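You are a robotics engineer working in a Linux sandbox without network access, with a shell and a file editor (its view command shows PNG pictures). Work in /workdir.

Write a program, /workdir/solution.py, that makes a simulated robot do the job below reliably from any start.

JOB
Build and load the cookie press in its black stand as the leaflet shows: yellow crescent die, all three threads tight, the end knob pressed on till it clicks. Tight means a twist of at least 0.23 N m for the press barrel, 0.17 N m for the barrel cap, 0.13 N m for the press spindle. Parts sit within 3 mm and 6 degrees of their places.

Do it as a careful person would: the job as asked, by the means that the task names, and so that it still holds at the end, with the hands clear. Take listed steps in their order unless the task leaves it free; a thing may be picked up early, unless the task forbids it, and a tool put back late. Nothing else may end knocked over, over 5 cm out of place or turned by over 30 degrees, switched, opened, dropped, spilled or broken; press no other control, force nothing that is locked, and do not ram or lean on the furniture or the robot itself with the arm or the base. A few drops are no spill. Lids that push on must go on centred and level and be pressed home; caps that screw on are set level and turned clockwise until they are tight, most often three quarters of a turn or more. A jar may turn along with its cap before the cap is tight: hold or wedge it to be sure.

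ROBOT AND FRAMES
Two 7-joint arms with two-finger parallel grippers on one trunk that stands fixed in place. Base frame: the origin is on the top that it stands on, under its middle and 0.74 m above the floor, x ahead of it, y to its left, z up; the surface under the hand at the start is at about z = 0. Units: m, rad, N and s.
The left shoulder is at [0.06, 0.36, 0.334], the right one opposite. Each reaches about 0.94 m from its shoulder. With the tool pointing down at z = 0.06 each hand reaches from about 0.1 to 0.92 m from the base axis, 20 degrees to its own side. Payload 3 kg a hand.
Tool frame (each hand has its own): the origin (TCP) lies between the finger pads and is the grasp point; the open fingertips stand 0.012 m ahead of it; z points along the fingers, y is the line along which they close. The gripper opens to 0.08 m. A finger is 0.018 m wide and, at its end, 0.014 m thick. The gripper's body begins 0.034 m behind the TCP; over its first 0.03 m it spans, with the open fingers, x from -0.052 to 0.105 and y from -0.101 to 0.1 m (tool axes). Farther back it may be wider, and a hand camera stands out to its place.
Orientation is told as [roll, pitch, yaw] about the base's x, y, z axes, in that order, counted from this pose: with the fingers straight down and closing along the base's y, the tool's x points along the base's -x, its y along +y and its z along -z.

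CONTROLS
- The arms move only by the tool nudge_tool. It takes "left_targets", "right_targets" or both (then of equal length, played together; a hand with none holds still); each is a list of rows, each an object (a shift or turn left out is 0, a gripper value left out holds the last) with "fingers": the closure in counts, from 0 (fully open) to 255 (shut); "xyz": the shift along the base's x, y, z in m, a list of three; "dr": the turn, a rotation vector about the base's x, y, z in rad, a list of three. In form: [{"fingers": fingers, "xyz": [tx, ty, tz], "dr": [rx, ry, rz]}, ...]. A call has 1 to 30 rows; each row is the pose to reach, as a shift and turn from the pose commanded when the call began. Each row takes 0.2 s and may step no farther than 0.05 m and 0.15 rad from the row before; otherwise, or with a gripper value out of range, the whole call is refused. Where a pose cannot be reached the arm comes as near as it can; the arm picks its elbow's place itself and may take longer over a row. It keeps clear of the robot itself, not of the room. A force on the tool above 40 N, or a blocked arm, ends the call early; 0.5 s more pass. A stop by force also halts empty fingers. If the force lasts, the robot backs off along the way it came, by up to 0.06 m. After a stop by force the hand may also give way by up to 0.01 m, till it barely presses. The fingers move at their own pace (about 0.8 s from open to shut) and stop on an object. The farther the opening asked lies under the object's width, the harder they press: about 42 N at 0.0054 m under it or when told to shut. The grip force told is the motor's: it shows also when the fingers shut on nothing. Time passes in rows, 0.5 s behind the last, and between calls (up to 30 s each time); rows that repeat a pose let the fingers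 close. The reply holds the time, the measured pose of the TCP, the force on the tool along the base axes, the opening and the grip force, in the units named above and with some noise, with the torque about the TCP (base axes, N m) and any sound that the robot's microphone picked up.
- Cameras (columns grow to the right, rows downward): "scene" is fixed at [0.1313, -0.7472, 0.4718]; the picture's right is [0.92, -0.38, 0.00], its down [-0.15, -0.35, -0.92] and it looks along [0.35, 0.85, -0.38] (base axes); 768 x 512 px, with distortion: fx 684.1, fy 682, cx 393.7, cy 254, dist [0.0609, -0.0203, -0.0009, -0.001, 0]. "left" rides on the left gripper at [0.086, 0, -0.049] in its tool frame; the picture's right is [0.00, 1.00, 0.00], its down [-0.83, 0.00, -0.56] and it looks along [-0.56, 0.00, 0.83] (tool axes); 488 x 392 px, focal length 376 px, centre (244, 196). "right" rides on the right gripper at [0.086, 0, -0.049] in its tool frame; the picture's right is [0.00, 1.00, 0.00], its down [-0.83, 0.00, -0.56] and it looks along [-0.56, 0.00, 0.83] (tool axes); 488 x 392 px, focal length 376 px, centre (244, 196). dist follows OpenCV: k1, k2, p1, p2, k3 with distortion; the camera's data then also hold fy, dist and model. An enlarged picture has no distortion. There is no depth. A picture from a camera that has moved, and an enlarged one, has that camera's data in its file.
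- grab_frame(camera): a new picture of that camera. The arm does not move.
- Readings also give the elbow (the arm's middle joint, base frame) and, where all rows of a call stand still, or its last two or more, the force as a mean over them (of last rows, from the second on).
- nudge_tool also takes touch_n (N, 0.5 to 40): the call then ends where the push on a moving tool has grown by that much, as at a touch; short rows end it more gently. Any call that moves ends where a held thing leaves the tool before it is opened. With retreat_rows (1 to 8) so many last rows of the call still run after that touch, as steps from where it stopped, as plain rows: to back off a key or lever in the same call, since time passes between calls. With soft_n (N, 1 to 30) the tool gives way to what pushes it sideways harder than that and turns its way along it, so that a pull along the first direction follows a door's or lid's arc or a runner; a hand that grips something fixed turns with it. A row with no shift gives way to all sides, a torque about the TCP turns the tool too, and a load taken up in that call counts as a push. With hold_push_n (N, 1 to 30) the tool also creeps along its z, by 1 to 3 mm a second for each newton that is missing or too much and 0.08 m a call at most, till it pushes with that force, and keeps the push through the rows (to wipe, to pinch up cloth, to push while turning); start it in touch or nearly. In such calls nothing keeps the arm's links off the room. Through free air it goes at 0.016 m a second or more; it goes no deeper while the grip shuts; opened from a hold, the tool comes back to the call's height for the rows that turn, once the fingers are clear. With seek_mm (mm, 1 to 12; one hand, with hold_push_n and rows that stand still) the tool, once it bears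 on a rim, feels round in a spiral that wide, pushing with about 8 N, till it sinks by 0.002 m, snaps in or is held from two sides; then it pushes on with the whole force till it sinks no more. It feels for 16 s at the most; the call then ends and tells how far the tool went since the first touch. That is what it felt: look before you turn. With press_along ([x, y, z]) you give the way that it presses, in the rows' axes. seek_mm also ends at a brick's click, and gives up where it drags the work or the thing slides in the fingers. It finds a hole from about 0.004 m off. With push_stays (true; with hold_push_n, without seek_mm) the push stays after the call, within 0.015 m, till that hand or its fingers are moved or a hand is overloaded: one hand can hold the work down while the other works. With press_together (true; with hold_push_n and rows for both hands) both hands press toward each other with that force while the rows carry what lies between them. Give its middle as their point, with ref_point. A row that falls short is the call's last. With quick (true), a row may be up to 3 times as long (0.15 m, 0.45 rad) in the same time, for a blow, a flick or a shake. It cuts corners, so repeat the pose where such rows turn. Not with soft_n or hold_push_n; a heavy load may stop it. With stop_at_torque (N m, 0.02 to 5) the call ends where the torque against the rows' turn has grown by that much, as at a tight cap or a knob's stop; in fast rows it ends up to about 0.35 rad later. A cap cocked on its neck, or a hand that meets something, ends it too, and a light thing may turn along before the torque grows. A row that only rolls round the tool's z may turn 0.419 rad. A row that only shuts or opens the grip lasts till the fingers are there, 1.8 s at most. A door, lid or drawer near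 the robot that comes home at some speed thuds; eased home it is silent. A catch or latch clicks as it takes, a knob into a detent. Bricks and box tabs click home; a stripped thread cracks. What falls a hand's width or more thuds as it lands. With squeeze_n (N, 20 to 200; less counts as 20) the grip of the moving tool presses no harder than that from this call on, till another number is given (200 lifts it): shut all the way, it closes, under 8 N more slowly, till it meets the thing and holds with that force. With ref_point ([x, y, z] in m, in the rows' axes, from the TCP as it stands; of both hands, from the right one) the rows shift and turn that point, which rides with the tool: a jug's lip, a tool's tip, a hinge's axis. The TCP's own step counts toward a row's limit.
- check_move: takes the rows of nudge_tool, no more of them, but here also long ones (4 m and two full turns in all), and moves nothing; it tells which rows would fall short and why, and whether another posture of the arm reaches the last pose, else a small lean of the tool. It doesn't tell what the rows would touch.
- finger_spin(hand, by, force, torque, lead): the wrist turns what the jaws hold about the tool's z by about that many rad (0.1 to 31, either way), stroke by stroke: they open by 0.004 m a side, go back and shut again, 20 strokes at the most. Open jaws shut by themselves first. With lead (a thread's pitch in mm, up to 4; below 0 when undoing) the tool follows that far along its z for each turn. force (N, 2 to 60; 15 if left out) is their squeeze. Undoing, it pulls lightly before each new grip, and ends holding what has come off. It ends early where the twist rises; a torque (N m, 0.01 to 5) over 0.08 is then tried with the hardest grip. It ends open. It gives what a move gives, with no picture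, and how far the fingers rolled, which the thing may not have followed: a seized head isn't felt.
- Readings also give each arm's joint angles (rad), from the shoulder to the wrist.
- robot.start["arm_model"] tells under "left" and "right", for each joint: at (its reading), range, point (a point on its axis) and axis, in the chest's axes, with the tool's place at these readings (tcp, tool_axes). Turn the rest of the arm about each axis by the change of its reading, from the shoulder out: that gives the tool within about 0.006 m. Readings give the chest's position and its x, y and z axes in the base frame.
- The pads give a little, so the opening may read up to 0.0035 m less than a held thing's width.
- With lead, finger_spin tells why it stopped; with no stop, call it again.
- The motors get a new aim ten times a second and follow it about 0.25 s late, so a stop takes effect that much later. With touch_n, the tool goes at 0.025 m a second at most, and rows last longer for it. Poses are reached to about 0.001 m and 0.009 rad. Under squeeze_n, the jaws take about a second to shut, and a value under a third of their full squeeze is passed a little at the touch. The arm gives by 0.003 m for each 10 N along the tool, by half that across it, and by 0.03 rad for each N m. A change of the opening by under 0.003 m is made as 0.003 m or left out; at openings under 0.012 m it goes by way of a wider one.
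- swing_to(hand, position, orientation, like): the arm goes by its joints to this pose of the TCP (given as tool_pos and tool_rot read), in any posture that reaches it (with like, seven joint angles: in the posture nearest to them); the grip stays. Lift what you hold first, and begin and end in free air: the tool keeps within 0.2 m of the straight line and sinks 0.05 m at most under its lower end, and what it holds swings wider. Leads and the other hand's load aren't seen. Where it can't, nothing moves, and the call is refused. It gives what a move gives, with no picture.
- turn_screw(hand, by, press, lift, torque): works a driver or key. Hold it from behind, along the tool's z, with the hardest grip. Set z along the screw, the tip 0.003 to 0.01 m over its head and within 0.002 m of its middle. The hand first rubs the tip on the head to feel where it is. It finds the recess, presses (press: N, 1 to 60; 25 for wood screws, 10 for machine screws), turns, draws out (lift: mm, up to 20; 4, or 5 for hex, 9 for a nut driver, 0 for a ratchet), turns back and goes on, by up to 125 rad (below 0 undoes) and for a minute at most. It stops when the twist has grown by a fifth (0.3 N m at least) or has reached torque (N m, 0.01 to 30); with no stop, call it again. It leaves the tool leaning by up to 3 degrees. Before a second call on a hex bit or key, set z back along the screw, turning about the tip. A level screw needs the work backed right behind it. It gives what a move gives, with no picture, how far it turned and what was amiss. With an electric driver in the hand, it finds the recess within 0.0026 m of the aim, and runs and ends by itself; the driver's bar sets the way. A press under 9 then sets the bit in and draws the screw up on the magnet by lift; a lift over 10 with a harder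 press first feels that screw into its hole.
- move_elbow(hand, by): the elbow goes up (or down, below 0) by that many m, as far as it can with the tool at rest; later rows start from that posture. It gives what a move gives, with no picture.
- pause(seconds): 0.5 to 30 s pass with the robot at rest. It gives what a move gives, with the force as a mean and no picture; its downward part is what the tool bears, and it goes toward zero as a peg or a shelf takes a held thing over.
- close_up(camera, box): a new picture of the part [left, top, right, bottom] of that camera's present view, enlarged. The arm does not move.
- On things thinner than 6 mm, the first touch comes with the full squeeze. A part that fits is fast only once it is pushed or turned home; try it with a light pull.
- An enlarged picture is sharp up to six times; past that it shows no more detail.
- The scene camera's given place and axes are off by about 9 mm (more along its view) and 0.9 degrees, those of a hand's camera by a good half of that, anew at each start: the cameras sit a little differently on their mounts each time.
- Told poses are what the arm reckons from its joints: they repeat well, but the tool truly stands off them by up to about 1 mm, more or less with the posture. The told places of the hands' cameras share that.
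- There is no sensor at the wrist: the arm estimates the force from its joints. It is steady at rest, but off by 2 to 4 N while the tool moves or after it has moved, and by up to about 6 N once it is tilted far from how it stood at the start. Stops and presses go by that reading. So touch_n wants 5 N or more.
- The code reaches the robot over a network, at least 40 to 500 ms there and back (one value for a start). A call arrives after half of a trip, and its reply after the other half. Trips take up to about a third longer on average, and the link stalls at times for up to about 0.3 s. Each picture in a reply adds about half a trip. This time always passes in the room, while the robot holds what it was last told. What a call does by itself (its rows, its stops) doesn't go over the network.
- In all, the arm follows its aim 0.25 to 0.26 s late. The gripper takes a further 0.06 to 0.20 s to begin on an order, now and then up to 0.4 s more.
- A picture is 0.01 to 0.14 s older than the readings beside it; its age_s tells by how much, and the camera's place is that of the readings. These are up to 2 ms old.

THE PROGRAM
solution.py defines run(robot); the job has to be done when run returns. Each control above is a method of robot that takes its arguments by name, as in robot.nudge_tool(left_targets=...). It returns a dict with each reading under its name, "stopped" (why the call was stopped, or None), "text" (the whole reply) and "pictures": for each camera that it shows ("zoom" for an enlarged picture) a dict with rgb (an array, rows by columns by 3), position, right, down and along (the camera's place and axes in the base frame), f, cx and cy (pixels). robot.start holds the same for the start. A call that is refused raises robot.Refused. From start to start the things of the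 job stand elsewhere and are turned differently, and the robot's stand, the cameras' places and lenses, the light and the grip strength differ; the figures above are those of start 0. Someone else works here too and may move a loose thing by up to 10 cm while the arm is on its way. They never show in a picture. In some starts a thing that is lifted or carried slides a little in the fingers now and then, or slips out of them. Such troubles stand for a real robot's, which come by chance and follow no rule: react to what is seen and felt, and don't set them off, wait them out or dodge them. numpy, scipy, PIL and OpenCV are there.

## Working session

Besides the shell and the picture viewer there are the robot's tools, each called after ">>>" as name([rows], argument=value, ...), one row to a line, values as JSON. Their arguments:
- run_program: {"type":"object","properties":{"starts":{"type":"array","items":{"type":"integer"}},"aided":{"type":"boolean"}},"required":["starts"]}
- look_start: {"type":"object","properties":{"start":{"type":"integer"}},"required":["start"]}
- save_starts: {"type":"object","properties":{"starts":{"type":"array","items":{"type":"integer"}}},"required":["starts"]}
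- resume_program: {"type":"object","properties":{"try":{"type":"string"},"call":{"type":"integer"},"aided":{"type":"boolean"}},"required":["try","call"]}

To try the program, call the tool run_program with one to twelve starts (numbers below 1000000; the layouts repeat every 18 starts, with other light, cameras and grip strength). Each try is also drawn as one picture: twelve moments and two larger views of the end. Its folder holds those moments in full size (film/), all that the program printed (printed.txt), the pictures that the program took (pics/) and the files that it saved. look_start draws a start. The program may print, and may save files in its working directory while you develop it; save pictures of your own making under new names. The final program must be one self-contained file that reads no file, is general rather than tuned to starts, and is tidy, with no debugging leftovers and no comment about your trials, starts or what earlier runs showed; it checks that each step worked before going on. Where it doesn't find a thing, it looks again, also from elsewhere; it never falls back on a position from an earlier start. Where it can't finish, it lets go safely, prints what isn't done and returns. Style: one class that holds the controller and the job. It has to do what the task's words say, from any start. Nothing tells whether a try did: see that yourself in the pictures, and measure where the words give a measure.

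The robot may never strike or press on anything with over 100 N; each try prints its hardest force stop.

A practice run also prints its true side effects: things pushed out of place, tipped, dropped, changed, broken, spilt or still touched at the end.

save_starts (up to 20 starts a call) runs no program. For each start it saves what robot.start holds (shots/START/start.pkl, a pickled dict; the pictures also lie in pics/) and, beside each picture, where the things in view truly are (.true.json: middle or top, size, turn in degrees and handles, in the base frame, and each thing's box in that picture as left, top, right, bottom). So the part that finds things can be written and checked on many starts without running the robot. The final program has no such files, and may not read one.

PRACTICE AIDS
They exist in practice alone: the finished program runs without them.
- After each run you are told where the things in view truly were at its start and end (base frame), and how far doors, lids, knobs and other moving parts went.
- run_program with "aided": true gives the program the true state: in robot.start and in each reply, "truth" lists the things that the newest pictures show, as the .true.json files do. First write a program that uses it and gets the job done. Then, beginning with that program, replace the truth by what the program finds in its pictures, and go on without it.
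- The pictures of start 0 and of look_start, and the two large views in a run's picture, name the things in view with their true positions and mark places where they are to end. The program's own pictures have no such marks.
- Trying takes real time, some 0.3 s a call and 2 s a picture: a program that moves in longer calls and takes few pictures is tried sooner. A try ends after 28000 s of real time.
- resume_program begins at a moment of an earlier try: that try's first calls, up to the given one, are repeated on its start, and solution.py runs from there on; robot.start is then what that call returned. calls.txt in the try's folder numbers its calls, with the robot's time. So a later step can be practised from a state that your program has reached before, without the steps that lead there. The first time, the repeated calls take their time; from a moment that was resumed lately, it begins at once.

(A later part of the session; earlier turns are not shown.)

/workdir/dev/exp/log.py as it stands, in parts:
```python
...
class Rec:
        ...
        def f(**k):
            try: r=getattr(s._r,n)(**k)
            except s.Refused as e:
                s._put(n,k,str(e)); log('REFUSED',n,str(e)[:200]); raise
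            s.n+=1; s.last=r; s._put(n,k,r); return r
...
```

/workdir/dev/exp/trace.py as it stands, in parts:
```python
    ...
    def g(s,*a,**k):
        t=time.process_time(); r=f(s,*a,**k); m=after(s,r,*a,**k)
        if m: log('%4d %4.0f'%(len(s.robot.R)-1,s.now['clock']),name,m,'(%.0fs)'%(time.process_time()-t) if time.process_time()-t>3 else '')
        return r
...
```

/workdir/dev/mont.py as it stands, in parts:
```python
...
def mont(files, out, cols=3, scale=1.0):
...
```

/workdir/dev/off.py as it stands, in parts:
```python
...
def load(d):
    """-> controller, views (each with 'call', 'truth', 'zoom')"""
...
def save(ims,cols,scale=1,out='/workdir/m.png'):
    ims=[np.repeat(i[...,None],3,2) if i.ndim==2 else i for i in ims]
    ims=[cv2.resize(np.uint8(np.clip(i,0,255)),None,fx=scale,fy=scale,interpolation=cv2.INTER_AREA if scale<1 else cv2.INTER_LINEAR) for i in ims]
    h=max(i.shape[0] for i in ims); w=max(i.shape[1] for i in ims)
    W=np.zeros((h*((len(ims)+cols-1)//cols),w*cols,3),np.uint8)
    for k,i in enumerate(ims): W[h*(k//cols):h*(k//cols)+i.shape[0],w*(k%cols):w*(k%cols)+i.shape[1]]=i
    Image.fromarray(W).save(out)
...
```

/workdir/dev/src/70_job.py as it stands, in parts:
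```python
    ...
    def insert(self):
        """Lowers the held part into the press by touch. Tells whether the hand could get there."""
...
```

```bash
cd /workdir; cat dev/src/30_vision.py dev/src/35_fit.py; cat dev/build.sh; python -m pyflakes --version
```

```text
    # Pictures

    def picture(self, hand, target=None, size=None):
        """A picture of a hand's camera; with a target, enlarged to so wide a field round it."""
        if target is None:
            shot = self.robot.grab_frame(camera=hand)['pictures'][hand]
        else:
            x, y, depth = (target - placed(self.tool(hand), LENS[None])[0]) @ (self.tool(hand) @ EYE)[:3, :3]
            half = np.minimum(FOCAL * size / depth / 2 * VIEW / VIEW[1], VIEW / 2)
            middle = np.clip(VIEW / 2 + FOCAL * np.array([x, y]) / depth, half, VIEW - half)
            box = [int(round(edge)) for edge in (*(middle - half), *(middle + half))]
            shot = self.robot.close_up(camera=hand, box=box)['pictures']['zoom']
        axes = Rotation.from_matrix(np.c_[shot['right'], shot['down'], shot['along']]).as_rotvec()
        view = {'hand': hand, 'told': frame(shot['position'], axes), 'rgb': np.asarray(shot['rgb']),
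                'lens': np.array([[shot['f'], 0, shot['cx'] - .5], [0, shot['f'], shot['cy'] - .5], [0, 0, 1]]),
                'joints': self.joints(hand)}
        self.aim(hand, [view])
        clear = np.ones(view['rgb'].shape[:2], np.uint8)
        for finger in placed(self.tool(hand), finger_corners(self.now[hand + '_opening'])):
            cv2.fillConvexPoly(clear, cv2.convexHull(np.int32(self.project(view, finger))), 0)
        view['clear'] = cv2.erode(clear, np.ones((9, 9))) > 0
        view['contrast'] = np.float32(view['rgb'] @ np.array([[.33, .33, .33], [1, -1, 0], [0, 1, -1]]).T)
        view['contrast'][~view['clear']] = np.nan
        return view

    def balance(self, views):
        """Takes the hue that most of a survey shows, that of the table, for each camera's white."""
        self.white = {hand: np.median([tones(view['rgb'])[::8, ::8, 1:] for view in views if view['hand'] == hand],
                                      axis=(0, 1, 2)) for hand in SIDE}

    def sort_colours(self, view):
        """Notes where a view shows each colour, wood, and anything but wood or table."""
        tone = tones(view['rgb'])
        light, red, yellow = np.moveaxis(tone - (np.percentile(tone[..., 0], 75), *self.white[view['hand']]), 2, 0)
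        warm, strength = red + yellow + .15 * light, np.hypot(red, yellow)
        black = (light < -.6) & (warm < -.12) & (strength < .25)
        view['wood'] = (yellow > .08) & (red > .4 * yellow) & (red < 1.2 * yellow)
        view['things'] = ~view['wood'] & ((warm < -.07) | (strength > .2))
        view['colours'] = np.dstack([(red > .3) & (yellow < .6 * red),
                                     (yellow > .22) & (red > 0) & (red < .4 * yellow), black,
                                     (strength < .25) & (light > -.55), (strength < .14) & (warm < -.04) & ~black])

    def aim(self, hand, views):
        """Notes the true pose of a hand's camera in those of some views that it took."""
        own = [view for view in views if view['hand'] == hand]
        for view, correction in zip(own, self.correction(hand, np.reshape([view['joints'] for view in own], (-1, 7)))):
            view['camera'] = correction @ view['told'] @ self.mount[hand]

    def project(self, view, points):
        camera = view['camera']
        rays = (points - camera[:3, 3]) @ camera[:3, :3] @ view['lens'].T
        return rays[..., :2] / np.maximum(rays[..., 2:], 1e-6)

    def from_above(self, view, image, corner, cell, shape):
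        """An image of a view, laid on a level grid (x down, y across) that starts at a corner."""
        camera = view['camera']
        onto = view['lens'] @ camera[:3, :3].T @ np.c_[(0, cell, 0), (cell, 0, 0), corner - camera[:3, 3]]
        return cv2.warpPerspective(image, onto, tuple(shape[::-1]), flags=cv2.INTER_LINEAR | cv2.WARP_INVERSE_MAP)

    def match_stand(self, view, corner, cell, shape, half):
        """A view's brightness on a grid, and how well the stand's plate with its screws fits at each place."""
        offsets = np.abs(np.mgrid[-half:half + 1, -half:half + 1]) * cell
        plate = np.float32(offsets.max(0) > .042) + .7 * np.float32(np.hypot(*(offsets - SCREWS[0, 0])) < .004)
        grey = self.from_above(view, np.float32(view['rgb']).mean(2), corner, cell, shape)
        return grey, np.pad(cv2.matchTemplate(grey, plate, cv2.TM_CCOEFF_NORMED), half)

    def find_stand(self, views):
        corner = np.array([0, -.5, SCREWS[0, 2]])
        score = sum(np.maximum(self.match_stand(view, corner, .002, (300, 500), 24)[1] - .5, 0) for view in views)
        return np.r_[corner[:2] + .002 * np.array(ndimage.maximum_position(cv2.GaussianBlur(score, (0, 0), 3))), 0]

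    def screw_heads(self, view, stand):
        """The screws of the stand that a view shows, as pairs of their number and their pixel."""
        cell, corner = .0003, stand + (-.069, -.069, SCREWS[0, 2])
        grey, score = self.match_stand(view, corner, cell, (460, 460), 132)
        middle = np.array(ndimage.maximum_position(score))
        heads = []
        for number, screw in enumerate(SCREWS if score.max() > .4 else []):
            centre = middle + screw[:2] / cell
            patch = cv2.GaussianBlur(cv2.getRectSubPix(grey, (51, 51), centre[::-1].tolist()), (0, 0), 1)
            level = .65 * np.percentile(patch, 25) + .35 * np.median(patch[19:32, 19:32])
            labels, _ = ndimage.label(patch > level)
            head = ndimage.binary_fill_holes(labels == labels[25, 25])
            if labels[25, 25] and .0033 < np.sqrt(head.sum() / np.pi) * cell < .0046:
                place = corner + np.r_[(centre - 25 + ndimage.center_of_mass(head)) * cell, 0]
                heads.append((number, self.project(view, place)))
        return heads

    def fit_arms(self, views, stand):
        """Fits the stand's pose, the cameras' places on the hands and the joints' offsets to the screws in some views.

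        Returns the stand's pose, or None if too few of the screws fit for either hand.
        """
        def misses(values):
            for hand, own in zip(SIDE, values[3:].reshape(2, -1).copy()):
                self.mount[hand], self.offsets[hand] = frame(own[:3], own[3:6]), own[6:]
                self.aim(hand, views)
            screws = placed(frame((*values[:2], 0), (0, 0, values[2])), SCREWS)
            off = [(self.project(view, screws[number]) - pixel) / view['lens'][0, 0]
                   * np.linalg.norm(view['told'][:3, 3] - stand) for view, number, pixel in sightings]
            return np.r_[np.ravel(off), weights * values[3:]] * 1000

        weights = np.tile(np.repeat((.02, .005, .4), (3, 3, 7)), 2)  # they keep the corrections small
        values = np.r_[stand[:2], np.zeros(27)]
        for _ in range(3):  # the better the cameras are known, the more screws are found
            sightings = [(view, *head) for view in views for head in self.screw_heads(view, np.r_[values[:2], 0])]
            values = least_squares(misses, values, loss='soft_l1', f_scale=.2, x_scale=.001, ftol=1e-4).x
        errors = np.linalg.norm(misses(values).reshape(-1, 2), axis=1)
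        good = [view['hand'] for (view, _, _), error in zip(sightings, errors) if error < .7]
        return frame((*values[:2], 0), (0, 0, values[2])) if min(map(good.count, SIDE)) >= 16 else None

    # Fitting shapes to pictures

    def edge_matches(self, view, shape, pose, reach):
        """Looks across each visible edge of a shape, as far as reach, for an edge in a picture.

        Returns the edges' points, the normals of the planes of sight on which they should lie,
        how far they are off these planes, and how distinct the edges found are.
        """
        eye = view['camera'][:3, 3]
        points, directions = visible_edges(shape, (eye - pose[:3, 3]) @ pose[:3, :3], .002)
        points, directions = placed(pose, points), directions @ pose[:3, :3].T
        if np.hypot(*(pose - self.stand)[:2, 3]) < .03:  # the press may hide some of it
            rays = points + (eye - points) * (.002 * np.arange(1, 14) ** 2)[:, None, None]
            seen = points[:, 2] > shape.get('sunk', -1)
            for other in set(self.done) - {'barrel'}:
                seen &= depth_in(PARTS[other], placed(np.linalg.inv(self.where[other]), rays)).min(0) > -.0005
            points, directions = points[seen], directions[seen]
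        if not len(points):
            return points, points, np.zeros(0), np.zeros(0)
        normals = np.cross(directions, points - eye)
        normals /= np.linalg.norm(normals, axis=1, keepdims=True)
        pixel = np.linalg.norm(pose[:3, 3] - eye) / view['lens'][0, 0]
        step = max(pixel / 2, reach / 14)
        offsets = np.arange(-int(reach / step) - 5, int(reach / step) + 6) * step
        lines = points[:, None] + normals[:, None] * offsets[:, None]
        pixels = np.float32([self.project(view, lines + directions[:, None] * side) for side in (-.0005, .0005)])
        profiles = sum(cv2.remap(view['contrast'], row, None, cv2.INTER_LINEAR, borderValue=[np.nan] * 4)
                       for row in pixels) / 2
        slopes = ndimage.gaussian_filter1d(profiles, max(.8 * pixel / step, .7), axis=1, order=1)
        shown = np.isfinite(slopes).all((1, 2))
        slopes = np.linalg.norm(slopes, axis=2) / (profiles[..., 0].mean(1, keepdims=True) + 40)
        slopes = np.nan_to_num(slopes) * max(2.5 * pixel / step, 2)
        middle = slopes[:, 1:-1]
        peaks = (middle >= slopes[:, :-2]) & (middle > slopes[:, 2:])
        worth = peaks * middle / (middle + .1) * np.exp(-(offsets[1:-1] / reach) ** 2)
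        best = worth.argmax(1)
        before, peak, after = (slopes[np.arange(len(best)), best + shift] for shift in range(3))
        off = offsets[best + 1] + step * np.clip((after - before) / (4 * peak - 2 * before - 2 * after + 1e-9), -.5, .5)
        distinct = (worth.max(1) > 0) * peak ** 2 / (peak ** 2 + .04 ** 2)
        return points[shown], normals[shown], off[shown], distinct[shown]

    def fit(self, shape, pose, views, reaches, slack=(.01,) * 3 + (.3,) * 3, about=None):
        """Moves a shape from a pose until its edges lie on those of some views, each of which may be a little off.

        The slack tells how far the pose may be off along and about the axes of the frame given,
        else those of the shape's middle. Returns the pose and how well each of its edge points was found.
        """
        about = pose @ rise(height_of(shape) / 2) if about is None else about
        slack = np.r_[slack, np.full(3 * len(views), .0003 if len(views) > 1 else 1e-6)]
        start, moved = pose, np.zeros(len(slack))
        for reach in reaches:
            matches = [self.edge_matches(view, shape, frame(shift) @ pose, reach)
                       for view, shift in zip(views, moved[6:].reshape(-1, 3))]
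            points, normals, off, distinct = (np.concatenate(column) for column in zip(*matches))
            if len(points) < 6:
                return pose, np.zeros(1)
            rates = np.c_[normals @ about[:3, :3], np.cross(points - about[:3, 3], normals) @ about[:3, :3],
                          block_diag(*(match[1] for match in matches))]
            wanted, left = off + rates @ moved, off
            for spread in reach * np.array([1, .6, .4, .3]):
                weights = distinct / (1 + (left / spread) ** 2) ** 2 / (3 * spread) ** 2
                moved = np.linalg.solve(rates.T * weights @ rates + np.diag(slack ** -2), rates.T * weights @ wanted)
                left = wanted - rates @ moved
            pose = about @ frame(moved[:3], moved[3:6]) @ np.linalg.inv(about) @ start
        return pose, distinct * np.exp(-(left / reaches[-1] * 2) ** 2)

    def believable(self, name, pose, views):
        """Tells whether a part can lie as a fit has it, and shows its colour there if that is a strong one."""
        shape = PARTS[name]
        if underside_of(name, pose) < -.005 or name == 'barrel' and self.on_press(name, pose) and abs(pose[2, 2]) < .8:
            return False
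        if shape['colour'] not in ('red', 'yellow'):
            return True
        shown = [view['colours'][self.outline(view, [(shape['solid'], pose)], 0), COLOURS.index(shape['colour'])]
                 for view in views]
        return any(pixels.sum() > .15 * len(pixels) for pixels in shown)

    def best_fit(self, name, poses, views):
        """The pose of a part that close views bear out best, starting from each of some. None if there is none."""
        shape, fits = PARTS[name], []
        for view in views:
            self.sort_colours(view)
        for _ in range(3):
            for start in poses:
                pose, found = self.fit(shape, start, views, (.006, .004, .003, .002, .0012, .0008))
                spare = found - shape.get('share', .44)
                fits.append((max(spare.sum(), spare.mean()), pose))
            fits.sort(key=lambda fit: -fit[0])
            score, pose = next((fit for fit in fits if self.believable(name, fit[1], views)), (0, None))
            if pose is None:
                return None
            # The fit may have caught on the wrong edges, so it starts anew from all round the best so far.
            poses = [pose @ change for sign in (-1, 1) for change in (spin(.4 * sign), rise(.012 * sign))]
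            poses += [frame(.007 * sign * axis) @ pose for sign in (-1, 1) for axis in np.eye(3)]
        if score <= 0:
            return None
        return reversed_pose(name, pose) if shape.get('reversible') and pose[2, 2] < 0 else pose
cd /workdir; cat dev/src/*.py $@ > solution.py; python3 -c "import ast;ast.parse(open('solution.py').read())"
python3.13: No module named pyflakes
```

```bash
cd /workdir; bash dev/build.sh; cp -r dev/src dev/old/src_038; wc solution.py; awk 'length>120' solution.py; grep -n "open(\|pickle\|truth\|log(" solution.py | grep -v "np.log"; tail -5 solution.py
```

```text
 1595 11252 91458 solution.py
        self.clear_away()


def run(robot):
    CookiePress(robot).run()
```

>>> run_program(starts=[140,141,142,143,144,145,146,147,148,149,150,151])

```text
start 140: the program ran to its end; ended at 1321 s after 524 calls; force stops 0; side effects: none; picture: runs/038_start140/film.png
truly, at the start (base frame, m): nose ring middle [0.322, 0.207, 0.018], turned -86.0 degrees; crescent die middle [0.214, 0.326, 0.018], turned -89.0 degrees; dough log middle [0.315, 0.341, 0.034], turned -166.0 degrees; press piston middle [0.366, -0.105, 0.025], turned 170.0 degrees; cross handle middle [0.251, -0.134, 0.015], turned 87.0 degrees; press barrel middle [0.344, 0.47, 0.025], turned 63.0 degrees; barrel cap middle [0.367, 0.038, 0.02], turned -77.0 degrees; press spindle middle [0.31, -0.16, 0.063], turned -90.0 degrees; end knob middle [0.283, -0.211, 0.012], turned 169.0 degrees; cookie press leaflet middle [0.562, 0.148, 0.133], turned -91.0 degrees; thumb nut middle [0.41, 0.52, 0.008], turned -90.0 degrees; upper bearing block middle [0.343, 0.555, 0.019], turned -90.0 degrees; dough chute middle [0.42, 0.63, 0.017],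 turned -90.0 degrees; spindle board middle [0.27, -0.075, 0.019], turned -90.0 degrees; upper bearing block middle [0.343, 0.625, 0.019], turned -90.0 degrees; die board middle [0.259, 0.327, 0.008], turned -89.0 degrees
truly, at the end (base frame, m): nose ring middle [0.28, 0.13, 0.016], turned -32.0 degrees; dough log middle [0.28, 0.128, 0.039], turned -173.0 degrees; press piston middle [0.281, 0.13, 0.085], turned 164.0 degrees; cross handle middle [0.28, 0.13, 0.198], turned 134.0 degrees; press barrel middle [0.28, 0.13, 0.06], turned 57.0 degrees; barrel cap middle [0.28, 0.13, 0.112], turned -68.0 degrees; press spindle middle [0.28, 0.13, 0.16], turned -166.0 degrees; end knob middle [0.28, 0.13, 0.214], turned -165.0 degrees; dough roller leaflet middle [0.584, 0.82, 0.133], turned -90.0 degrees
Trying again: the handle is no longer where it was
The press is built and loaded.

start 141: the program ran to its end; ended at 1432 s after 508 calls; force stops 0; side effects: none; picture: runs/038_start141/film.png
truly, at the start (base frame, m): nose ring middle [0.36, 0.172, 0.016], turned -33.0 degrees; crescent die middle [0.225, 0.285, 0.018], turned -90.0 degrees; dough log middle [0.31, 0.285, 0.034], turned -90.0 degrees; press piston middle [0.172, -0.093, 0.024], turned -130.0 degrees; press barrel middle [0.32, 0.423, 0.031], turned 120.0 degrees; barrel cap middle [0.338, -0.014, 0.022], turned 2.0 degrees; press spindle middle [0.314, -0.217, 0.063], turned -89.0 degrees; cookie press leaflet middle [0.518, 0.184, 0.133], turned -89.0 degrees; spindle board middle [0.272, -0.133, 0.019], turned -89.0 degrees; thumb nut middle [0.41, 0.47, 0.008], turned -90.0 degrees
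truly, at the end (base frame, m): nose ring middle [0.28, 0.079, 0.016], turned 90.0 degrees; crescent die middle [0.281, 0.08, 0.011], turned -100.0 degrees; dough log middle [0.278, 0.08, 0.039], turned -100.0 degrees; press piston middle [0.281, 0.08, 0.085], turned -172.0 degrees; cross handle middle [0.28, 0.079, 0.198], turned -34.0 degrees; press barrel middle [0.28, 0.079, 0.06], turned -16.0 degrees; barrel cap middle [0.28, 0.079, 0.112], turned -11.0 degrees; press spindle middle [0.28, 0.079, 0.16], turned -154.0 degrees; end knob middle [0.28, 0.079, 0.214], turned -14.0 degrees; dough roller leaflet middle [0.584, 0.77, 0.133], turned -90.0 degrees; bridge bar middle [0.417, 0.77, 0.006], turned -90.0 degrees
The press is built and loaded.

start 142: the program ran to its end; ended at 1619 s after 552 calls; force stops 0; side effects: none; picture: runs/038_start142/film.png
truly, at the start (base frame, m): nose ring middle [0.379, 0.186, 0.017], turned -147.0 degrees; crescent die middle [0.237, 0.277, 0.018], turned -85.0 degrees; dough log middle [0.342, 0.298, 0.034], turned 1.0 degrees; press piston middle [0.22, -0.034, 0.024], turned -82.0 degrees; cross handle middle [0.29, -0.181, 0.015], turned -1.0 degrees; press barrel middle [0.354, 0.462, 0.025], turned 72.0 degrees; barrel cap middle [0.418, -0.023, 0.02], turned 162.0 degrees; press spindle middle [0.36, -0.21, 0.063], turned -90.0 degrees; end knob middle [0.291, -0.281, 0.009], turned -32.0 degrees; cookie press leaflet middle [0.605, 0.122, 0.133], turned -97.0 degrees; thumb nut middle [0.46, 0.47, 0.008], turned -90.0 degrees; upper bearing block middle [0.393, 0.505, 0.019], turned -90.0 degrees; die board middle [0.281, 0.282, 0.008], turned -85.0 degrees
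truly, at the end (base frame, m): nose ring middle [0.33, 0.081, 0.016], turned -90.0 degrees; crescent die middle [0.331, 0.081, 0.011], turned -99.0 degrees; dough log middle [0.33, 0.08, 0.039], turned -35.0 degrees; press piston middle [0.33, 0.081, 0.085], turned -22.0 degrees; cross handle middle [0.33, 0.081, 0.198], turned -7.0 degrees; press barrel middle [0.33, 0.081, 0.06], turned -116.0 degrees; barrel cap middle [0.33, 0.081, 0.112], turned 129.0 degrees; press spindle middle [0.33, 0.081, 0.16], turned -178.0 degrees; end knob middle [0.33, 0.081, 0.214], turned 8.0 degrees
The press is built and loaded.

start 143: the program ran to its end; ended at 1484 s after 502 calls; force stops 0; side effects: none; picture: runs/038_start143/film.png
truly, at the start (base frame, m): nose ring middle [0.398, 0.098, 0.015], turned 144.0 degrees; crescent die middle [0.275, 0.235, 0.018], turned -90.0 degrees; dough log middle [0.376, 0.182, 0.034], turned 140.0 degrees; press piston middle [0.244, -0.192, 0.028], turned -151.0 degrees; cross handle middle [0.305, -0.276, 0.015], turned -11.0 degrees; press barrel middle [0.36, 0.361, 0.031], turned -153.0 degrees; barrel cap middle [0.38, -0.182, 0.023], turned 113.0 degrees; press spindle middle [0.377, -0.255, 0.063], turned -76.0 degrees; end knob middle [0.296, -0.179, 0.017], turned 0.0 degrees; cookie press leaflet middle [0.597, 0.112, 0.133], turned -96.0 degrees; spindle board middle [0.318, -0.182, 0.019], turned -76.0 degrees; flower die middle [0.275, 0.15, 0.018], turned -90.0 degrees; die board middle [0.32, 0.235, 0.008], turned -90.0 degrees; thumb nut middle [0.46, 0.42, 0.008], turned -90.0 degrees; star die middle [0.275, 0.32, 0.018], turned -90.0 degrees
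truly, at the end (base frame, m): nose ring middle [0.33, 0.03, 0.016], turned 149.0 degrees; crescent die middle [0.329, 0.03, 0.011], turned -71.0 degrees; dough log middle [0.33, 0.03, 0.039], turned 144.0 degrees; cross handle middle [0.33, 0.03, 0.198], turned 30.0 degrees; press barrel middle [0.33, 0.03, 0.06], turned -67.0 degrees; press spindle middle [0.33, 0.03, 0.16], turned -152.0 degrees; end knob middle [0.33, 0.03, 0.214], turned 23.0 degrees
Trying again: the barrel is no longer where it was
The press is built and loaded.

start 144: the program ran to its end; ended at 1343 s after 493 calls; force stops 0; side effects: none; picture: runs/038_start144/film.png
truly, at the start (base frame, m): nose ring middle [0.386, 0.198, 0.017], turned -91.0 degrees; crescent die middle [0.236, 0.268, 0.018], turned -80.0 degrees; dough log middle [0.337, 0.276, 0.034], turned -172.0 degrees; press piston middle [0.286, 0.015, 0.024], turned -31.0 degrees; cross handle middle [0.224, -0.14, 0.012], turned -108.0 degrees; press barrel middle [0.327, 0.362, 0.033], turned -59.0 degrees; barrel cap middle [0.362, -0.007, 0.023], turned 114.0 degrees; press spindle middle [0.36, -0.21, 0.063], turned -90.0 degrees; end knob middle [0.415, -0.22, 0.012], turned -83.0 degrees; thumb nut middle [0.46, 0.47, 0.008], turned -90.0 degrees; cookie press leaflet middle [0.574, 0.05, 0.133], turned -81.0 degrees; upper bearing block middle [0.393, 0.505, 0.019], turned -90.0 degrees; dough chute middle [0.47, 0.58, 0.017], turned -90.0 degrees; middle bearing block middle [0.325, 0.505, 0.021], turned -90.0 degrees; upper bearing block middle [0.393, 0.575, 0.019], turned -90.0 degrees; die board middle [0.281, 0.276, 0.008], turned -80.0 degrees
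truly, at the end (base frame, m): nose ring middle [0.33, 0.08, 0.016], turned -30.0 degrees; crescent die middle [0.329, 0.08, 0.011], turned 30.0 degrees; dough log middle [0.329, 0.078, 0.039], turned 161.0 degrees; press piston middle [0.33, 0.079, 0.085], turned -141.0 degrees; cross handle middle [0.33, 0.08, 0.198], turned -1.0 degrees; press barrel middle [0.33, 0.08, 0.06], turned -163.0 degrees; barrel cap middle [0.33, 0.08, 0.112], turned 110.0 degrees; press spindle middle [0.33, 0.08, 0.16], turned 179.0 degrees; end knob middle [0.33, 0.08, 0.214], turned -90.0 degrees; bridge bar middle [0.467, 0.77, 0.006], turned -90.0 degrees; handwheel roller middle [0.266, 1.02, 0.036], turned -90.0 degrees
The press is built and loaded.

start 145: the program ran to its end; ended at 1702 s after 604 calls; force stops 0; side effects: none; picture: runs/038_start145/film.png
truly, at the start (base frame, m): nose ring middle [0.37, 0.082, 0.018], turned -31.0 degrees; crescent die middle [0.245, 0.173, 0.018], turned -92.0 degrees; dough log middle [0.343, 0.176, 0.034], turned -114.0 degrees; press piston middle [0.222, -0.125, 0.025], turned 129.0 degrees; cross handle middle [0.266, -0.263, 0.015], turned -151.0 degrees; press barrel middle [0.38, 0.365, 0.025], turned -135.0 degrees; barrel cap middle [0.38, -0.113, 0.023], turned -38.0 degrees; press spindle middle [0.36, -0.31, 0.063], turned -90.0 degrees; end knob middle [0.453, -0.227, 0.009], turned -61.0 degrees; cookie press leaflet middle [0.582, -0.031, 0.133], turned -96.0 degrees; die board middle [0.29, 0.172, 0.008], turned -92.0 degrees; flower die middle [0.242, 0.088, 0.018], turned -92.0 degrees; thumb nut middle [0.46, 0.37, 0.008], turned -90.0 degrees; star die middle [0.248, 0.258, 0.018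], turned -92.0 degrees; upper bearing block middle [0.393, 0.405, 0.019], turned -90.0 degrees; middle bearing block middle [0.325, 0.406, 0.021], turned -88.0 degrees
truly, at the end (base frame, m): nose ring middle [0.33, -0.019, 0.016], turned -30.0 degrees; crescent die middle [0.33, -0.02, 0.011], turned -90.0 degrees; dough log middle [0.332, -0.021, 0.039], turned -125.0 degrees; press piston middle [0.331, -0.019, 0.085], turned -146.0 degrees; cross handle middle [0.33, -0.019, 0.198], turned -87.0 degrees; press barrel middle [0.33, -0.019, 0.06], turned 132.0 degrees; barrel cap middle [0.33, -0.019, 0.111], turned -33.0 degrees; press spindle middle [0.33, -0.019, 0.16], turned -156.0 degrees; end knob middle [0.33, -0.019, 0.214], turned -106.0 degrees
The press is built and loaded.

start 146: the program ran to its end; ended at 1713 s after 588 calls; force stops 0; side effects: none; picture: runs/038_start146/film.png
truly, at the start (base frame, m): nose ring middle [0.381, 0.237, 0.018], turned 143.0 degrees; crescent die middle [0.243, 0.293, 0.018], turned -74.0 degrees; dough log middle [0.3, 0.331, 0.034], turned 92.0 degrees; press piston middle [0.308, -0.245, 0.028], turned -141.0 degrees; cross handle middle [0.237, -0.067, 0.013], turned 37.0 degrees; press barrel middle [0.337, 0.416, 0.031], turned -52.0 degrees; barrel cap middle [0.417, -0.071, 0.023], turned 107.0 degrees; press spindle middle [0.377, -0.219, 0.063], turned -88.0 degrees; end knob middle [0.313, -0.136, 0.017], turned -68.0 degrees; cookie press leaflet middle [0.599, 0.027, 0.133], turned -87.0 degrees; thumb nut middle [0.46, 0.47, 0.008], turned -90.0 degrees; flower die middle [0.267, 0.211, 0.018], turned -74.0 degrees; die board middle [0.287, 0.306, 0.008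], turned -74.0 degrees; upper bearing block middle [0.393, 0.505, 0.019], turned -90.0 degrees; star die middle [0.22, 0.375, 0.018], turned -74.0 degrees; middle bearing block middle [0.325, 0.505, 0.021], turned -90.0 degrees
truly, at the end (base frame, m): nose ring middle [0.33, 0.08, 0.016], turned -91.0 degrees; dough log middle [0.332, 0.081, 0.039], turned 70.0 degrees; press piston middle [0.329, 0.08, 0.085], turned -137.0 degrees; cross handle middle [0.33, 0.08, 0.198], turned 117.0 degrees; press barrel middle [0.33, 0.08, 0.06], turned -125.0 degrees; barrel cap middle [0.33, 0.08, 0.111], turned 120.0 degrees; press spindle middle [0.33, 0.08, 0.16], turned -125.0 degrees; end knob middle [0.331, 0.079, 0.214], turned -7.0 degrees; bridge bar middle [0.467, 0.77, 0.006], turned -90.0 degrees; handwheel roller middle [0.266, 1.02, 0.036], turned -90.0 degrees
Trying again: the right arm was stopped on its way: stopped (right hand): the held thing left the tool; the commanded pose is now the measured one
Trying again: the barrel has slipped out
Trying again: the left arm was stopped on its way: stopped (left hand): the held thing left the tool; the commanded pose is now the measured one
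Trying again: the handle is no longer where it was
The press is built and loaded.

start 147: the program ran to its end; ended at 1754 s after 616 calls; force stops 0; side effects: none; picture: runs/038_start147/film.png
truly, at the start (base frame, m): nose ring middle [0.344, 0.008, 0.01], turned 130.0 degrees; dough log middle [0.31, 0.143, 0.034], turned 176.0 degrees; press piston middle [0.255, -0.417, 0.024], turned -9.0 degrees; cross handle middle [0.281, -0.156, 0.015], turned 149.0 degrees; press barrel middle [0.275, 0.209, 0.056], turned -94.0 degrees; barrel cap middle [0.171, -0.182, 0.02], turned -85.0 degrees; press spindle middle [0.31, -0.36, 0.063], turned -90.0 degrees; end knob middle [0.365, -0.184, 0.012], turned -173.0 degrees; cookie press leaflet middle [0.523, 0.025, 0.133], turned -84.0 degrees; spindle board middle [0.27, -0.275, 0.019], turned -90.0 degrees; thumb nut middle [0.41, 0.32, 0.008], turned -90.0 degrees; dough chute middle [0.42, 0.43, 0.017], turned -90.0 degrees; upper bearing block middle [0.343, 0.355, 0.019], turned -90.0 degrees
truly, at the end (base frame, m): nose ring middle [0.28, -0.07, 0.016], turned 150.0 degrees; dough log middle [0.28, -0.07, 0.039], turned 114.0 degrees; press piston middle [0.28, -0.07, 0.085], turned -172.0 degrees; cross handle middle [0.28, -0.07, 0.198], turned -156.0 degrees; press barrel middle [0.28, -0.07, 0.06], turned -94.0 degrees; barrel cap middle [0.28, -0.07, 0.112], turned -56.0 degrees; press spindle middle [0.28, -0.071, 0.16], turned -155.0 degrees; end knob middle [0.28, -0.071, 0.214], turned -156.0 degrees; dough chute middle [0.42, 0.81, 0.017], turned -90.0 degrees; thumb nut middle [0.41, 0.93, 0.008], turned -90.0 degrees
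Trying again: the ring did not come up with the hand
Trying again: the left hand did not get to its place: stopped in row 10 (left hand): the force on the tool changed by as much as was asked; the commanded pose now lies on the row's line, as far along as the tool got
Trying again: the cap did not come up with the hand
The press is built and loaded.

start 148: the program ran to its end; ended at 1204 s after 437 calls; force stops 0; side effects: none; picture: runs/038_start148/film.png
truly, at the start (base frame, m): nose ring middle [0.351, 0.094, 0.016], turned 77.0 degrees; crescent die middle [0.218, 0.185, 0.018], turned -94.0 degrees; dough log middle [0.331, 0.185, 0.034], turned 25.0 degrees; press piston middle [0.248, -0.338, 0.028], turned -58.0 degrees; cross handle middle [0.324, -0.219, 0.015], turned 132.0 degrees; press barrel middle [0.31, 0.295, 0.03], turned 25.0 degrees; barrel cap middle [0.368, -0.111, 0.02], turned 138.0 degrees; press spindle middle [0.31, -0.31, 0.063], turned -90.0 degrees; end knob middle [0.174, -0.141, 0.009], turned 10.0 degrees; cookie press leaflet middle [0.544, -0.086, 0.133], turned -93.0 degrees; thumb nut middle [0.41, 0.37, 0.008], turned -90.0 degrees; die board middle [0.262, 0.182, 0.008], turned -94.0 degrees; upper bearing block middle [0.343, 0.405, 0.019], turned -90.0 degrees; spindle board middle [0.27, -0.225, 0.019], turned -90.0 degrees; flower die middle [0.212, 0.1, 0.018], turned -94.0 degrees; star die middle [0.223, 0.27, 0.018], turned -94.0 degrees
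truly, at the end (base frame, m): nose ring middle [0.28, -0.02, 0.016], turned 152.0 degrees; crescent die middle [0.279, -0.02, 0.011], turned -87.0 degrees; dough log middle [0.279, -0.02, 0.039], turned 27.0 degrees; cross handle middle [0.28, -0.02, 0.198], turned 129.0 degrees; press barrel middle [0.28, -0.02, 0.06], turned 74.0 degrees; barrel cap middle [0.28, -0.02, 0.112], turned 106.0 degrees; press spindle middle [0.28, -0.02, 0.16], turned -171.0 degrees; end knob middle [0.28, -0.02, 0.214], turned 70.0 degrees; dough roller leaflet middle [0.584, 0.67, 0.133], turned -90.0 degrees
The press is built and loaded.

start 149: the program ran to its end; ended at 2396 s after 735 calls; force stops 0; side effects: none; picture: runs/038_start149/film.png
truly, at the start (base frame, m): nose ring middle [0.407, 0.252, 0.018], turned 94.0 degrees; crescent die middle [0.273, 0.298, 0.018], turned -88.0 degrees; dough log middle [0.335, 0.321, 0.034], turned -92.0 degrees; press piston middle [0.404, -0.034, 0.028], turned 12.0 degrees; cross handle middle [0.245, -0.171, 0.015], turned 146.0 degrees; press barrel middle [0.532, 0.319, 0.025], turned 155.0 degrees; barrel cap middle [0.274, -0.266, 0.02], turned -123.0 degrees; press spindle middle [0.36, -0.21, 0.063], turned -90.0 degrees; end knob middle [0.369, 0.014, 0.009], turned 150.0 degrees; cookie press leaflet middle [0.601, 0.073, 0.133], turned -82.0 degrees; thumb nut middle [0.46, 0.47, 0.008], turned -90.0 degrees; spindle board middle [0.32, -0.125, 0.019], turned -90.0 degrees; die board middle [0.318, 0.3, 0.008], turned -88.0 degrees; upper bearing block middle [0.393, 0.505, 0.019], turned -90.0 degrees; flower die middle [0.276, 0.214, 0.018], turned -88.0 degrees; dough chute middle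 [0.47, 0.58, 0.017], turned -90.0 degrees
truly, at the end (base frame, m): nose ring middle [0.33, 0.08, 0.016], turned 30.0 degrees; dough log middle [0.33, 0.081, 0.039], turned -117.0 degrees; press piston middle [0.33, 0.081, 0.085], turned 17.0 degrees; cross handle middle [0.33, 0.08, 0.198], turned 137.0 degrees; press barrel middle [0.33, 0.08, 0.06], turned -41.0 degrees; barrel cap middle [0.33, 0.08, 0.112], turned -132.0 degrees; press spindle middle [0.33, 0.08, 0.16], turned -153.0 degrees; end knob middle [0.33, 0.08, 0.214], turned 144.0 degrees; bridge bar middle [0.467, 0.77, 0.006], turned -90.0 degrees
Trying again: the ring is no longer where it was
Trying again: the ring did not go in
Trying again: the cap did not come up with the hand
Trying again: the cap did not come up with the hand
The press is built and loaded.

start 150: the program ran to its end; ended at 1249 s after 449 calls; force stops 0; side effects: none; picture: runs/038_start150/film.png
truly, at the start (base frame, m): nose ring middle [0.365, 0.049, 0.017], turned 146.0 degrees; crescent die middle [0.275, 0.185, 0.018], turned -90.0 degrees; dough log middle [0.352, 0.178, 0.034], turned -143.0 degrees; press piston middle [0.274, -0.324, 0.028], turned 156.0 degrees; cross handle middle [0.219, -0.135, 0.014], turned 105.0 degrees; press barrel middle [0.457, 0.329, 0.025], turned 48.0 degrees; barrel cap middle [0.405, -0.125, 0.02], turned 179.0 degrees; press spindle middle [0.328, -0.313, 0.063], turned -97.0 degrees; end knob middle [0.292, -0.122, 0.017], turned -121.0 degrees; cookie press leaflet middle [0.583, -0.038, 0.133], turned -95.0 degrees; spindle board middle [0.299, -0.224, 0.019], turned -97.0 degrees; thumb nut middle [0.46, 0.37, 0.008], turned -90.0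 degrees; die board middle [0.32, 0.185, 0.008], turned -90.0 degrees; upper bearing block middle [0.393, 0.405, 0.019], turned -90.0 degrees; flower die middle [0.275, 0.1, 0.018], turned -90.0 degrees; star die middle [0.275, 0.27, 0.018], turned -90.0 degrees
truly, at the end (base frame, m): nose ring middle [0.33, -0.02, 0.016], turned 151.0 degrees; crescent die middle [0.33, -0.02, 0.011], turned -87.0 degrees; dough log middle [0.329, -0.02, 0.039], turned -157.0 degrees; press piston middle [0.33, -0.02, 0.085], turned -154.0 degrees; cross handle middle [0.33, -0.02, 0.198], turned 179.0 degrees; press barrel middle [0.33, -0.02, 0.06], turned 143.0 degrees; barrel cap middle [0.33, -0.02, 0.111], turned 171.0 degrees; press spindle middle [0.33, -0.02, 0.16], turned -120.0 degrees; end knob middle [0.33, -0.02, 0.214], turned -123.0 degrees; plain roller middle [0.356, 0.929, 0.036], turned -90.0 degrees; handwheel roller middle [0.266, 0.92, 0.036], turned -90.0 degrees; dough chute middle [0.47, 0.86, 0.017], turned -90.0 degrees; roller rest middle [0.31, 0.935, 0.02], turned -90.0 degrees
The press is built and loaded.

start 151: the program ran to its end; ended at 1421 s after 487 calls; force stops 0; side effects: none; picture: runs/038_start151/film.png
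truly, at the start (base frame, m): nose ring middle [0.373, 0.123, 0.018], turned -27.0 degrees; crescent die middle [0.268, 0.217, 0.018], turned -98.0 degrees; dough log middle [0.443, 0.201, 0.017], turned 82.0 degrees; press piston middle [0.303, -0.085, 0.024], turned 95.0 degrees; cross handle middle [0.244, -0.268, 0.015], turned 64.0 degrees; press barrel middle [0.365, 0.289, 0.056], turned -98.0 degrees; barrel cap middle [0.401, -0.15, 0.023], turned 58.0 degrees; press spindle middle [0.36, -0.31, 0.063], turned -90.0 degrees; end knob middle [0.219, -0.167, 0.009], turned -179.0 degrees; cookie press leaflet middle [0.598, 0.065, 0.133], turned -84.0 degrees; spindle board middle [0.32, -0.225, 0.019], turned -90.0 degrees; thumb nut middle [0.46, 0.37, 0.008], turned -90.0 degrees; upper bearing block middle [0.393, 0.405, 0.019], turned -90.0 degrees; dough chute middle [0.47, 0.48, 0.017], turned -90.0 degrees; die board middle [0.313, 0.211, 0.008], turned -98.0 degrees; upper bearing block middle [0.393, 0.475, 0.019], turned -90.0 degrees
truly, at the end (base frame, m): nose ring middle [0.331, -0.02, 0.016], turned 30.0 degrees; crescent die middle [0.331, -0.019, 0.011], turned -98.0 degrees; dough log middle [0.33, -0.019, 0.039], turned 30.0 degrees; press piston middle [0.33, -0.02, 0.085], turned 148.0 degrees; cross handle middle [0.331, -0.02, 0.198], turned 106.0 degrees; press barrel middle [0.331, -0.02, 0.06], turned -117.0 degrees; barrel cap middle [0.331, -0.02, 0.112], turned 82.0 degrees; press spindle middle [0.331, -0.02, 0.16], turned 166.0 degrees; end knob middle [0.331, -0.02, 0.214], turned -144.0 degrees
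The press is built and loaded.
```

```bash
cd /workdir; cmp solution.py runs/038_start151/solution.py && echo "solution.py is the tested one"; ls runs/038_start147 runs/038_start147/film; cat dev/mont.py; for r in 140 141 142 143 144 145 146 147 148 149 150 151; do echo $r spins: $(grep -c finger_spin runs/038_start$r/calls.txt) pics: $(ls runs/038_start$r/pics 2>/dev/null | grep -c png); done
```

```text
solution.py is the tested one
runs/038_start147:
calls.txt
film
film.png
pics
printed.txt
solution.py

runs/038_start147/film:
00_0s.png
01_37s.png
02_93s.png
03_138s.png
04_233s.png
05_345s.png
06_548s.png
07_802s.png
08_989s.png
09_1158s.png
10_1509s.png
11_1754s.png
import sys
from PIL import Image, ImageDraw
def mont(files, out, cols=3, scale=1.0):
    ims=[Image.open(f).convert('RGB') for f in files]
    ims=[i.resize((int(i.width*scale),int(i.height*scale)),Image.LANCZOS) if scale!=1 else i for i in ims]
    w=max(i.width for i in ims); h=max(i.height for i in ims)
    W=Image.new('RGB',(w*cols,h*((len(ims)+cols-1)//cols)))
    for k,i in enumerate(ims):
        ImageDraw.Draw(i).text((2,2),files[k].split('/')[-1][:-4],fill=(0,255,255))
        W.paste(i,(w*(k%cols),h*(k//cols)))
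    W.save(out)
if __name__=='__main__':
    mont(sys.argv[4:], sys.argv[1], int(sys.argv[2]), float(sys.argv[3]))
140 spins: 4 pics: 132
141 spins: 5 pics: 119
142 spins: 5 pics: 132
143 spins: 5 pics: 126
144 spins: 6 pics: 122
145 spins: 6 pics: 140
146 spins: 5 pics: 153
147 spins: 4 pics: 148
148 spins: 4 pics: 107
149 spins: 11 pics: 175
150 spins: 5 pics: 107
151 spins: 6 pics: 113
```

View /workdir/runs/038_start147/film.png

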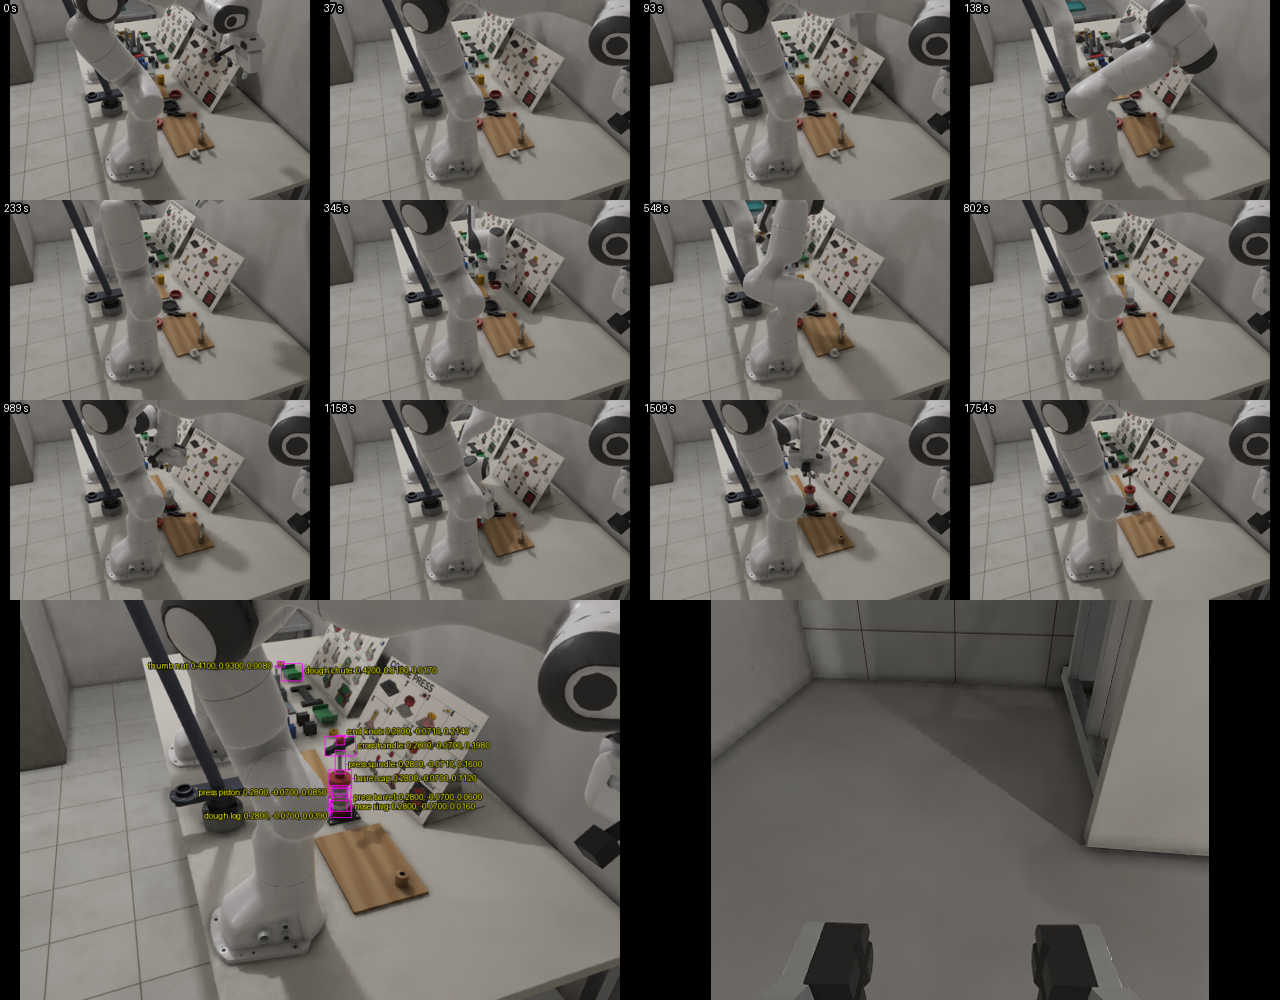

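```bash
cd /workdir; cat > dev/verify.py <<'E'
import sys,glob,json,numpy as np
from PIL import Image,ImageDraw
def shots(run):
    d='/workdir/runs/'+run; files=iter(sorted(f for f in glob.glob(d+'/pics/*.png') if '/000_' not in f)); out=[]
    for l in open(d+'/calls.txt'):
        w=l.split()
        if 'close_up' in w or 'grab_frame' in w: out.append(next(files))
        elif 'finger_spin' in w: out.append('spin')
    return out
def aimed(f,p):
    j=json.load(open(f[:-3]+'json')); j=j.get('camera',j) if isinstance(j.get('camera'),dict) else j
    r=np.array([j['right'],j['down'],j['along']])@(np.array(p)-j['position']); w,h=Image.open(f).size
    return np.hypot(j['f']*r[0]/r[2]+j['cx']-w/2,j['f']*r[1]/r[2]+j['cy']-h/2)/j['f']*r[2]
if __name__=='__main__':
    ims=[]
    for a in sys.argv[1:]:
        run,x,y,what=a.split(','); S=shots(run); x,y=float(x),float(y)
        groups=[i for i,s in enumerate(S) if s=='spin' and S[i-1]!='spin']
        if what=='die': f=[f for f in S[:groups[0]-1] if 'zoom' in f and aimed(f,(x,y,.011))<.015][-1]
        if what=='piston': f=[f for f in S[groups[0]:groups[1]-1] if 'zoom' in f and aimed(f,(x,y,.085))<.015][-1]
        if what=='cap': f=[f for f in S[groups[1]:] if f!='spin'][0]
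        if what=='end': f=S[-1]
        im=Image.open(f).convert('RGB').resize((400,320)); ImageDraw.Draw(im).text((4,4),run+' '+what+' '+f.split('/')[-1],fill=(0,255,255)); ims.append(im)
    W=Image.new('RGB',(1600,320*((len(ims)+3)//4)))
    for k,i in enumerate(ims): W.paste(i,(400*(k%4),320*(k//4)))
    W.save('/workdir/m.png')
E
head -c 600 $(ls runs/038_start147/pics/*zoom.json | head -1); echo
python dev/verify.py 038_start140,.28,.13,die 038_start146,.33,.08,die 038_start147,.28,-.07,die 038_start149,.33,.08,die 038_start143,.33,.03,piston 038_start143,.33,.03,cap 038_start143,.33,.03,end 038_start148,.28,-.02,piston; grep -n finger_spin runs/038_start149/calls.txt
```

```text
{"position": [0.19, -0.0206, 0.3759], "right": [0.4987, 0.8668, 0.0009], "down": [0.8361, -0.4813, 0.2634], "along": [0.2287, -0.1305, -0.9647], "f": 1090.6, "cx": 249.8, "cy": 194.5, "age_s": 0.034}
356:356 964.2 s finger_spin
357:357 998.5 s finger_spin
577:577 1558.0 s finger_spin
578:578 1579.6 s finger_spin
627:627 1760.8 s finger_spin
628:628 1825.7 s finger_spin
629:629 1896.2 s finger_spin
630:630 1967.3 s finger_spin
642:642 2069.3 s finger_spin
643:643 2140.9 s finger_spin
644:644 2177.7 s finger_spin
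```

View /workdir/m.png

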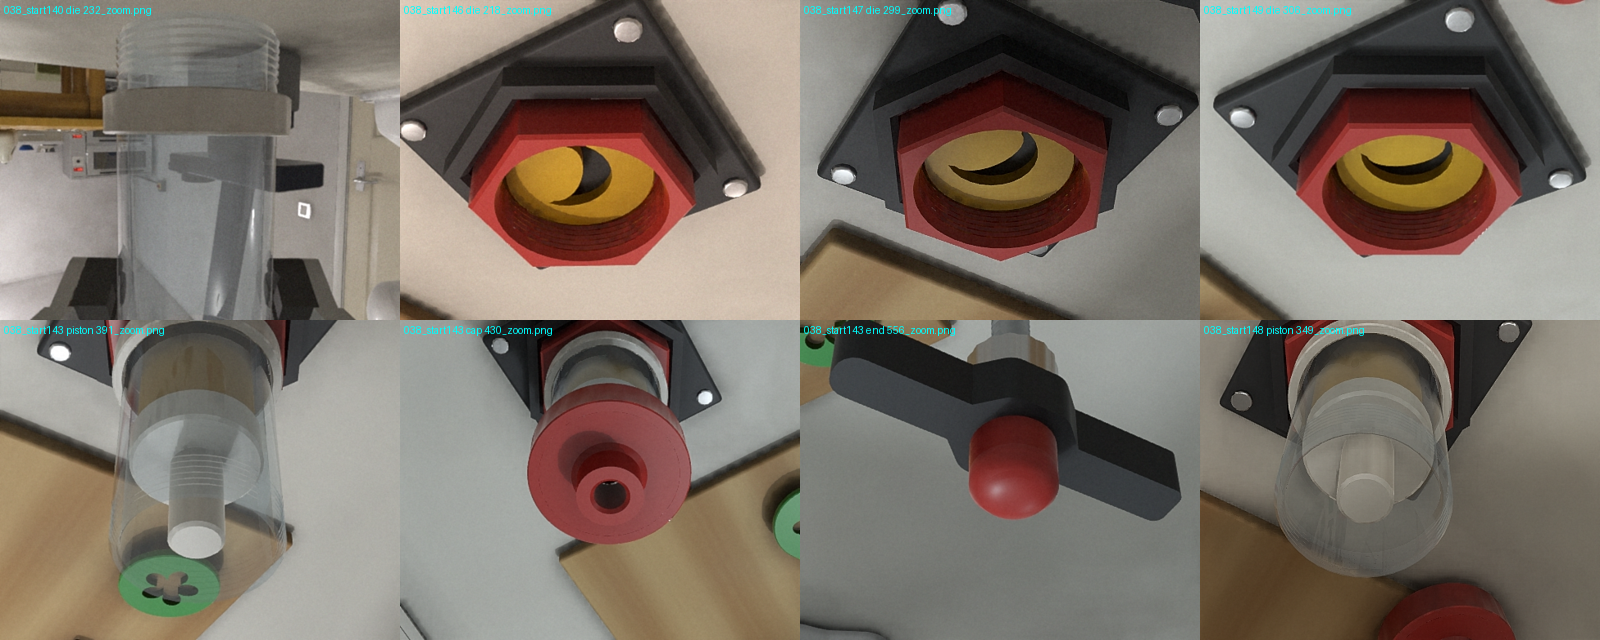

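```bash
cd /workdir; python - <<'E'
import sys; sys.path.insert(0,'dev')
from verify import *
from mont import mont
S=shots('038_start140'); g=[i for i,s in enumerate(S) if s=='spin' and S[i-1]!='spin']
a=[f for f in S[:g[0]-1] if 'zoom' in f and aimed(f,(.28,.13,.011))<.015][-2]
T=shots('038_start149'); h=[i for i,s in enumerate(T) if s=='spin' and T[i-1]!='spin']
mid=[f for f in T[h[2]:h[3]] if f!='spin']; after=[f for f in T[h[3]:] if f!='spin'][:1]
mont([a,S[g[0]-1],T[h[2]-1],*mid,*after],'m.png',3,.9)
E
sed -n 620,648p runs/038_start149/calls.txt; for r in 140 141 142 143 144 145 146 147 148 150 151; do echo $r $(awk '/finger_spin/{printf "%s(%.0fs) ",$1,$2-p} {p=$2}' runs/038_start$r/calls.txt); done
```

```text
620 1688.0 s swing_to
621 1689.6 s nudge_tool
622 1691.1 s pause
623 1691.5 s close_up
624 1693.3 s nudge_tool
625 1696.2 s nudge_tool
626 1697.7 s pause
627 1760.8 s finger_spin
628 1825.7 s finger_spin
629 1896.2 s finger_spin
630 1967.3 s finger_spin
631 1969.0 s nudge_tool
632 1971.5 s nudge_tool
633 1976.7 s swing_to
634 1977.0 s close_up
635 1981.3 s swing_to
636 1981.7 s close_up
637 1989.9 s swing_to
638 1991.4 s nudge_tool
639 1993.1 s nudge_tool
640 1994.2 s nudge_tool
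641 1997.1 s nudge_tool
642 2069.3 s finger_spin
643 2140.9 s finger_spin
644 2177.7 s finger_spin
645 2179.6 s nudge_tool
646 2182.1 s nudge_tool
647 2184.6 s nudge_tool
648 2186.4 s swing_to
140 231(75s) 350(73s) 386(59s) 387(55s)
141 238(78s) 361(66s) 362(25s) 401(64s) 402(65s)
142 257(66s) 258(26s) 377(75s) 417(65s) 418(58s)
143 259(75s) 372(62s) 373(25s) 413(64s) 414(54s)
144 237(66s) 238(26s) 362(64s) 363(24s) 404(66s) 405(49s)
145 247(66s) 248(26s) 368(63s) 369(27s) 408(64s) 409(45s)
146 274(76s) 388(62s) 389(24s) 438(62s) 439(45s)
147 290(79s) 486(74s) 519(64s) 520(61s)
148 200(73s) 315(73s) 346(61s) 347(47s)
150 221(62s) 222(25s) 343(72s) 374(60s) 375(46s)
151 169(65s) 170(28s) 370(62s) 371(25s) 404(65s) 405(52s)
```

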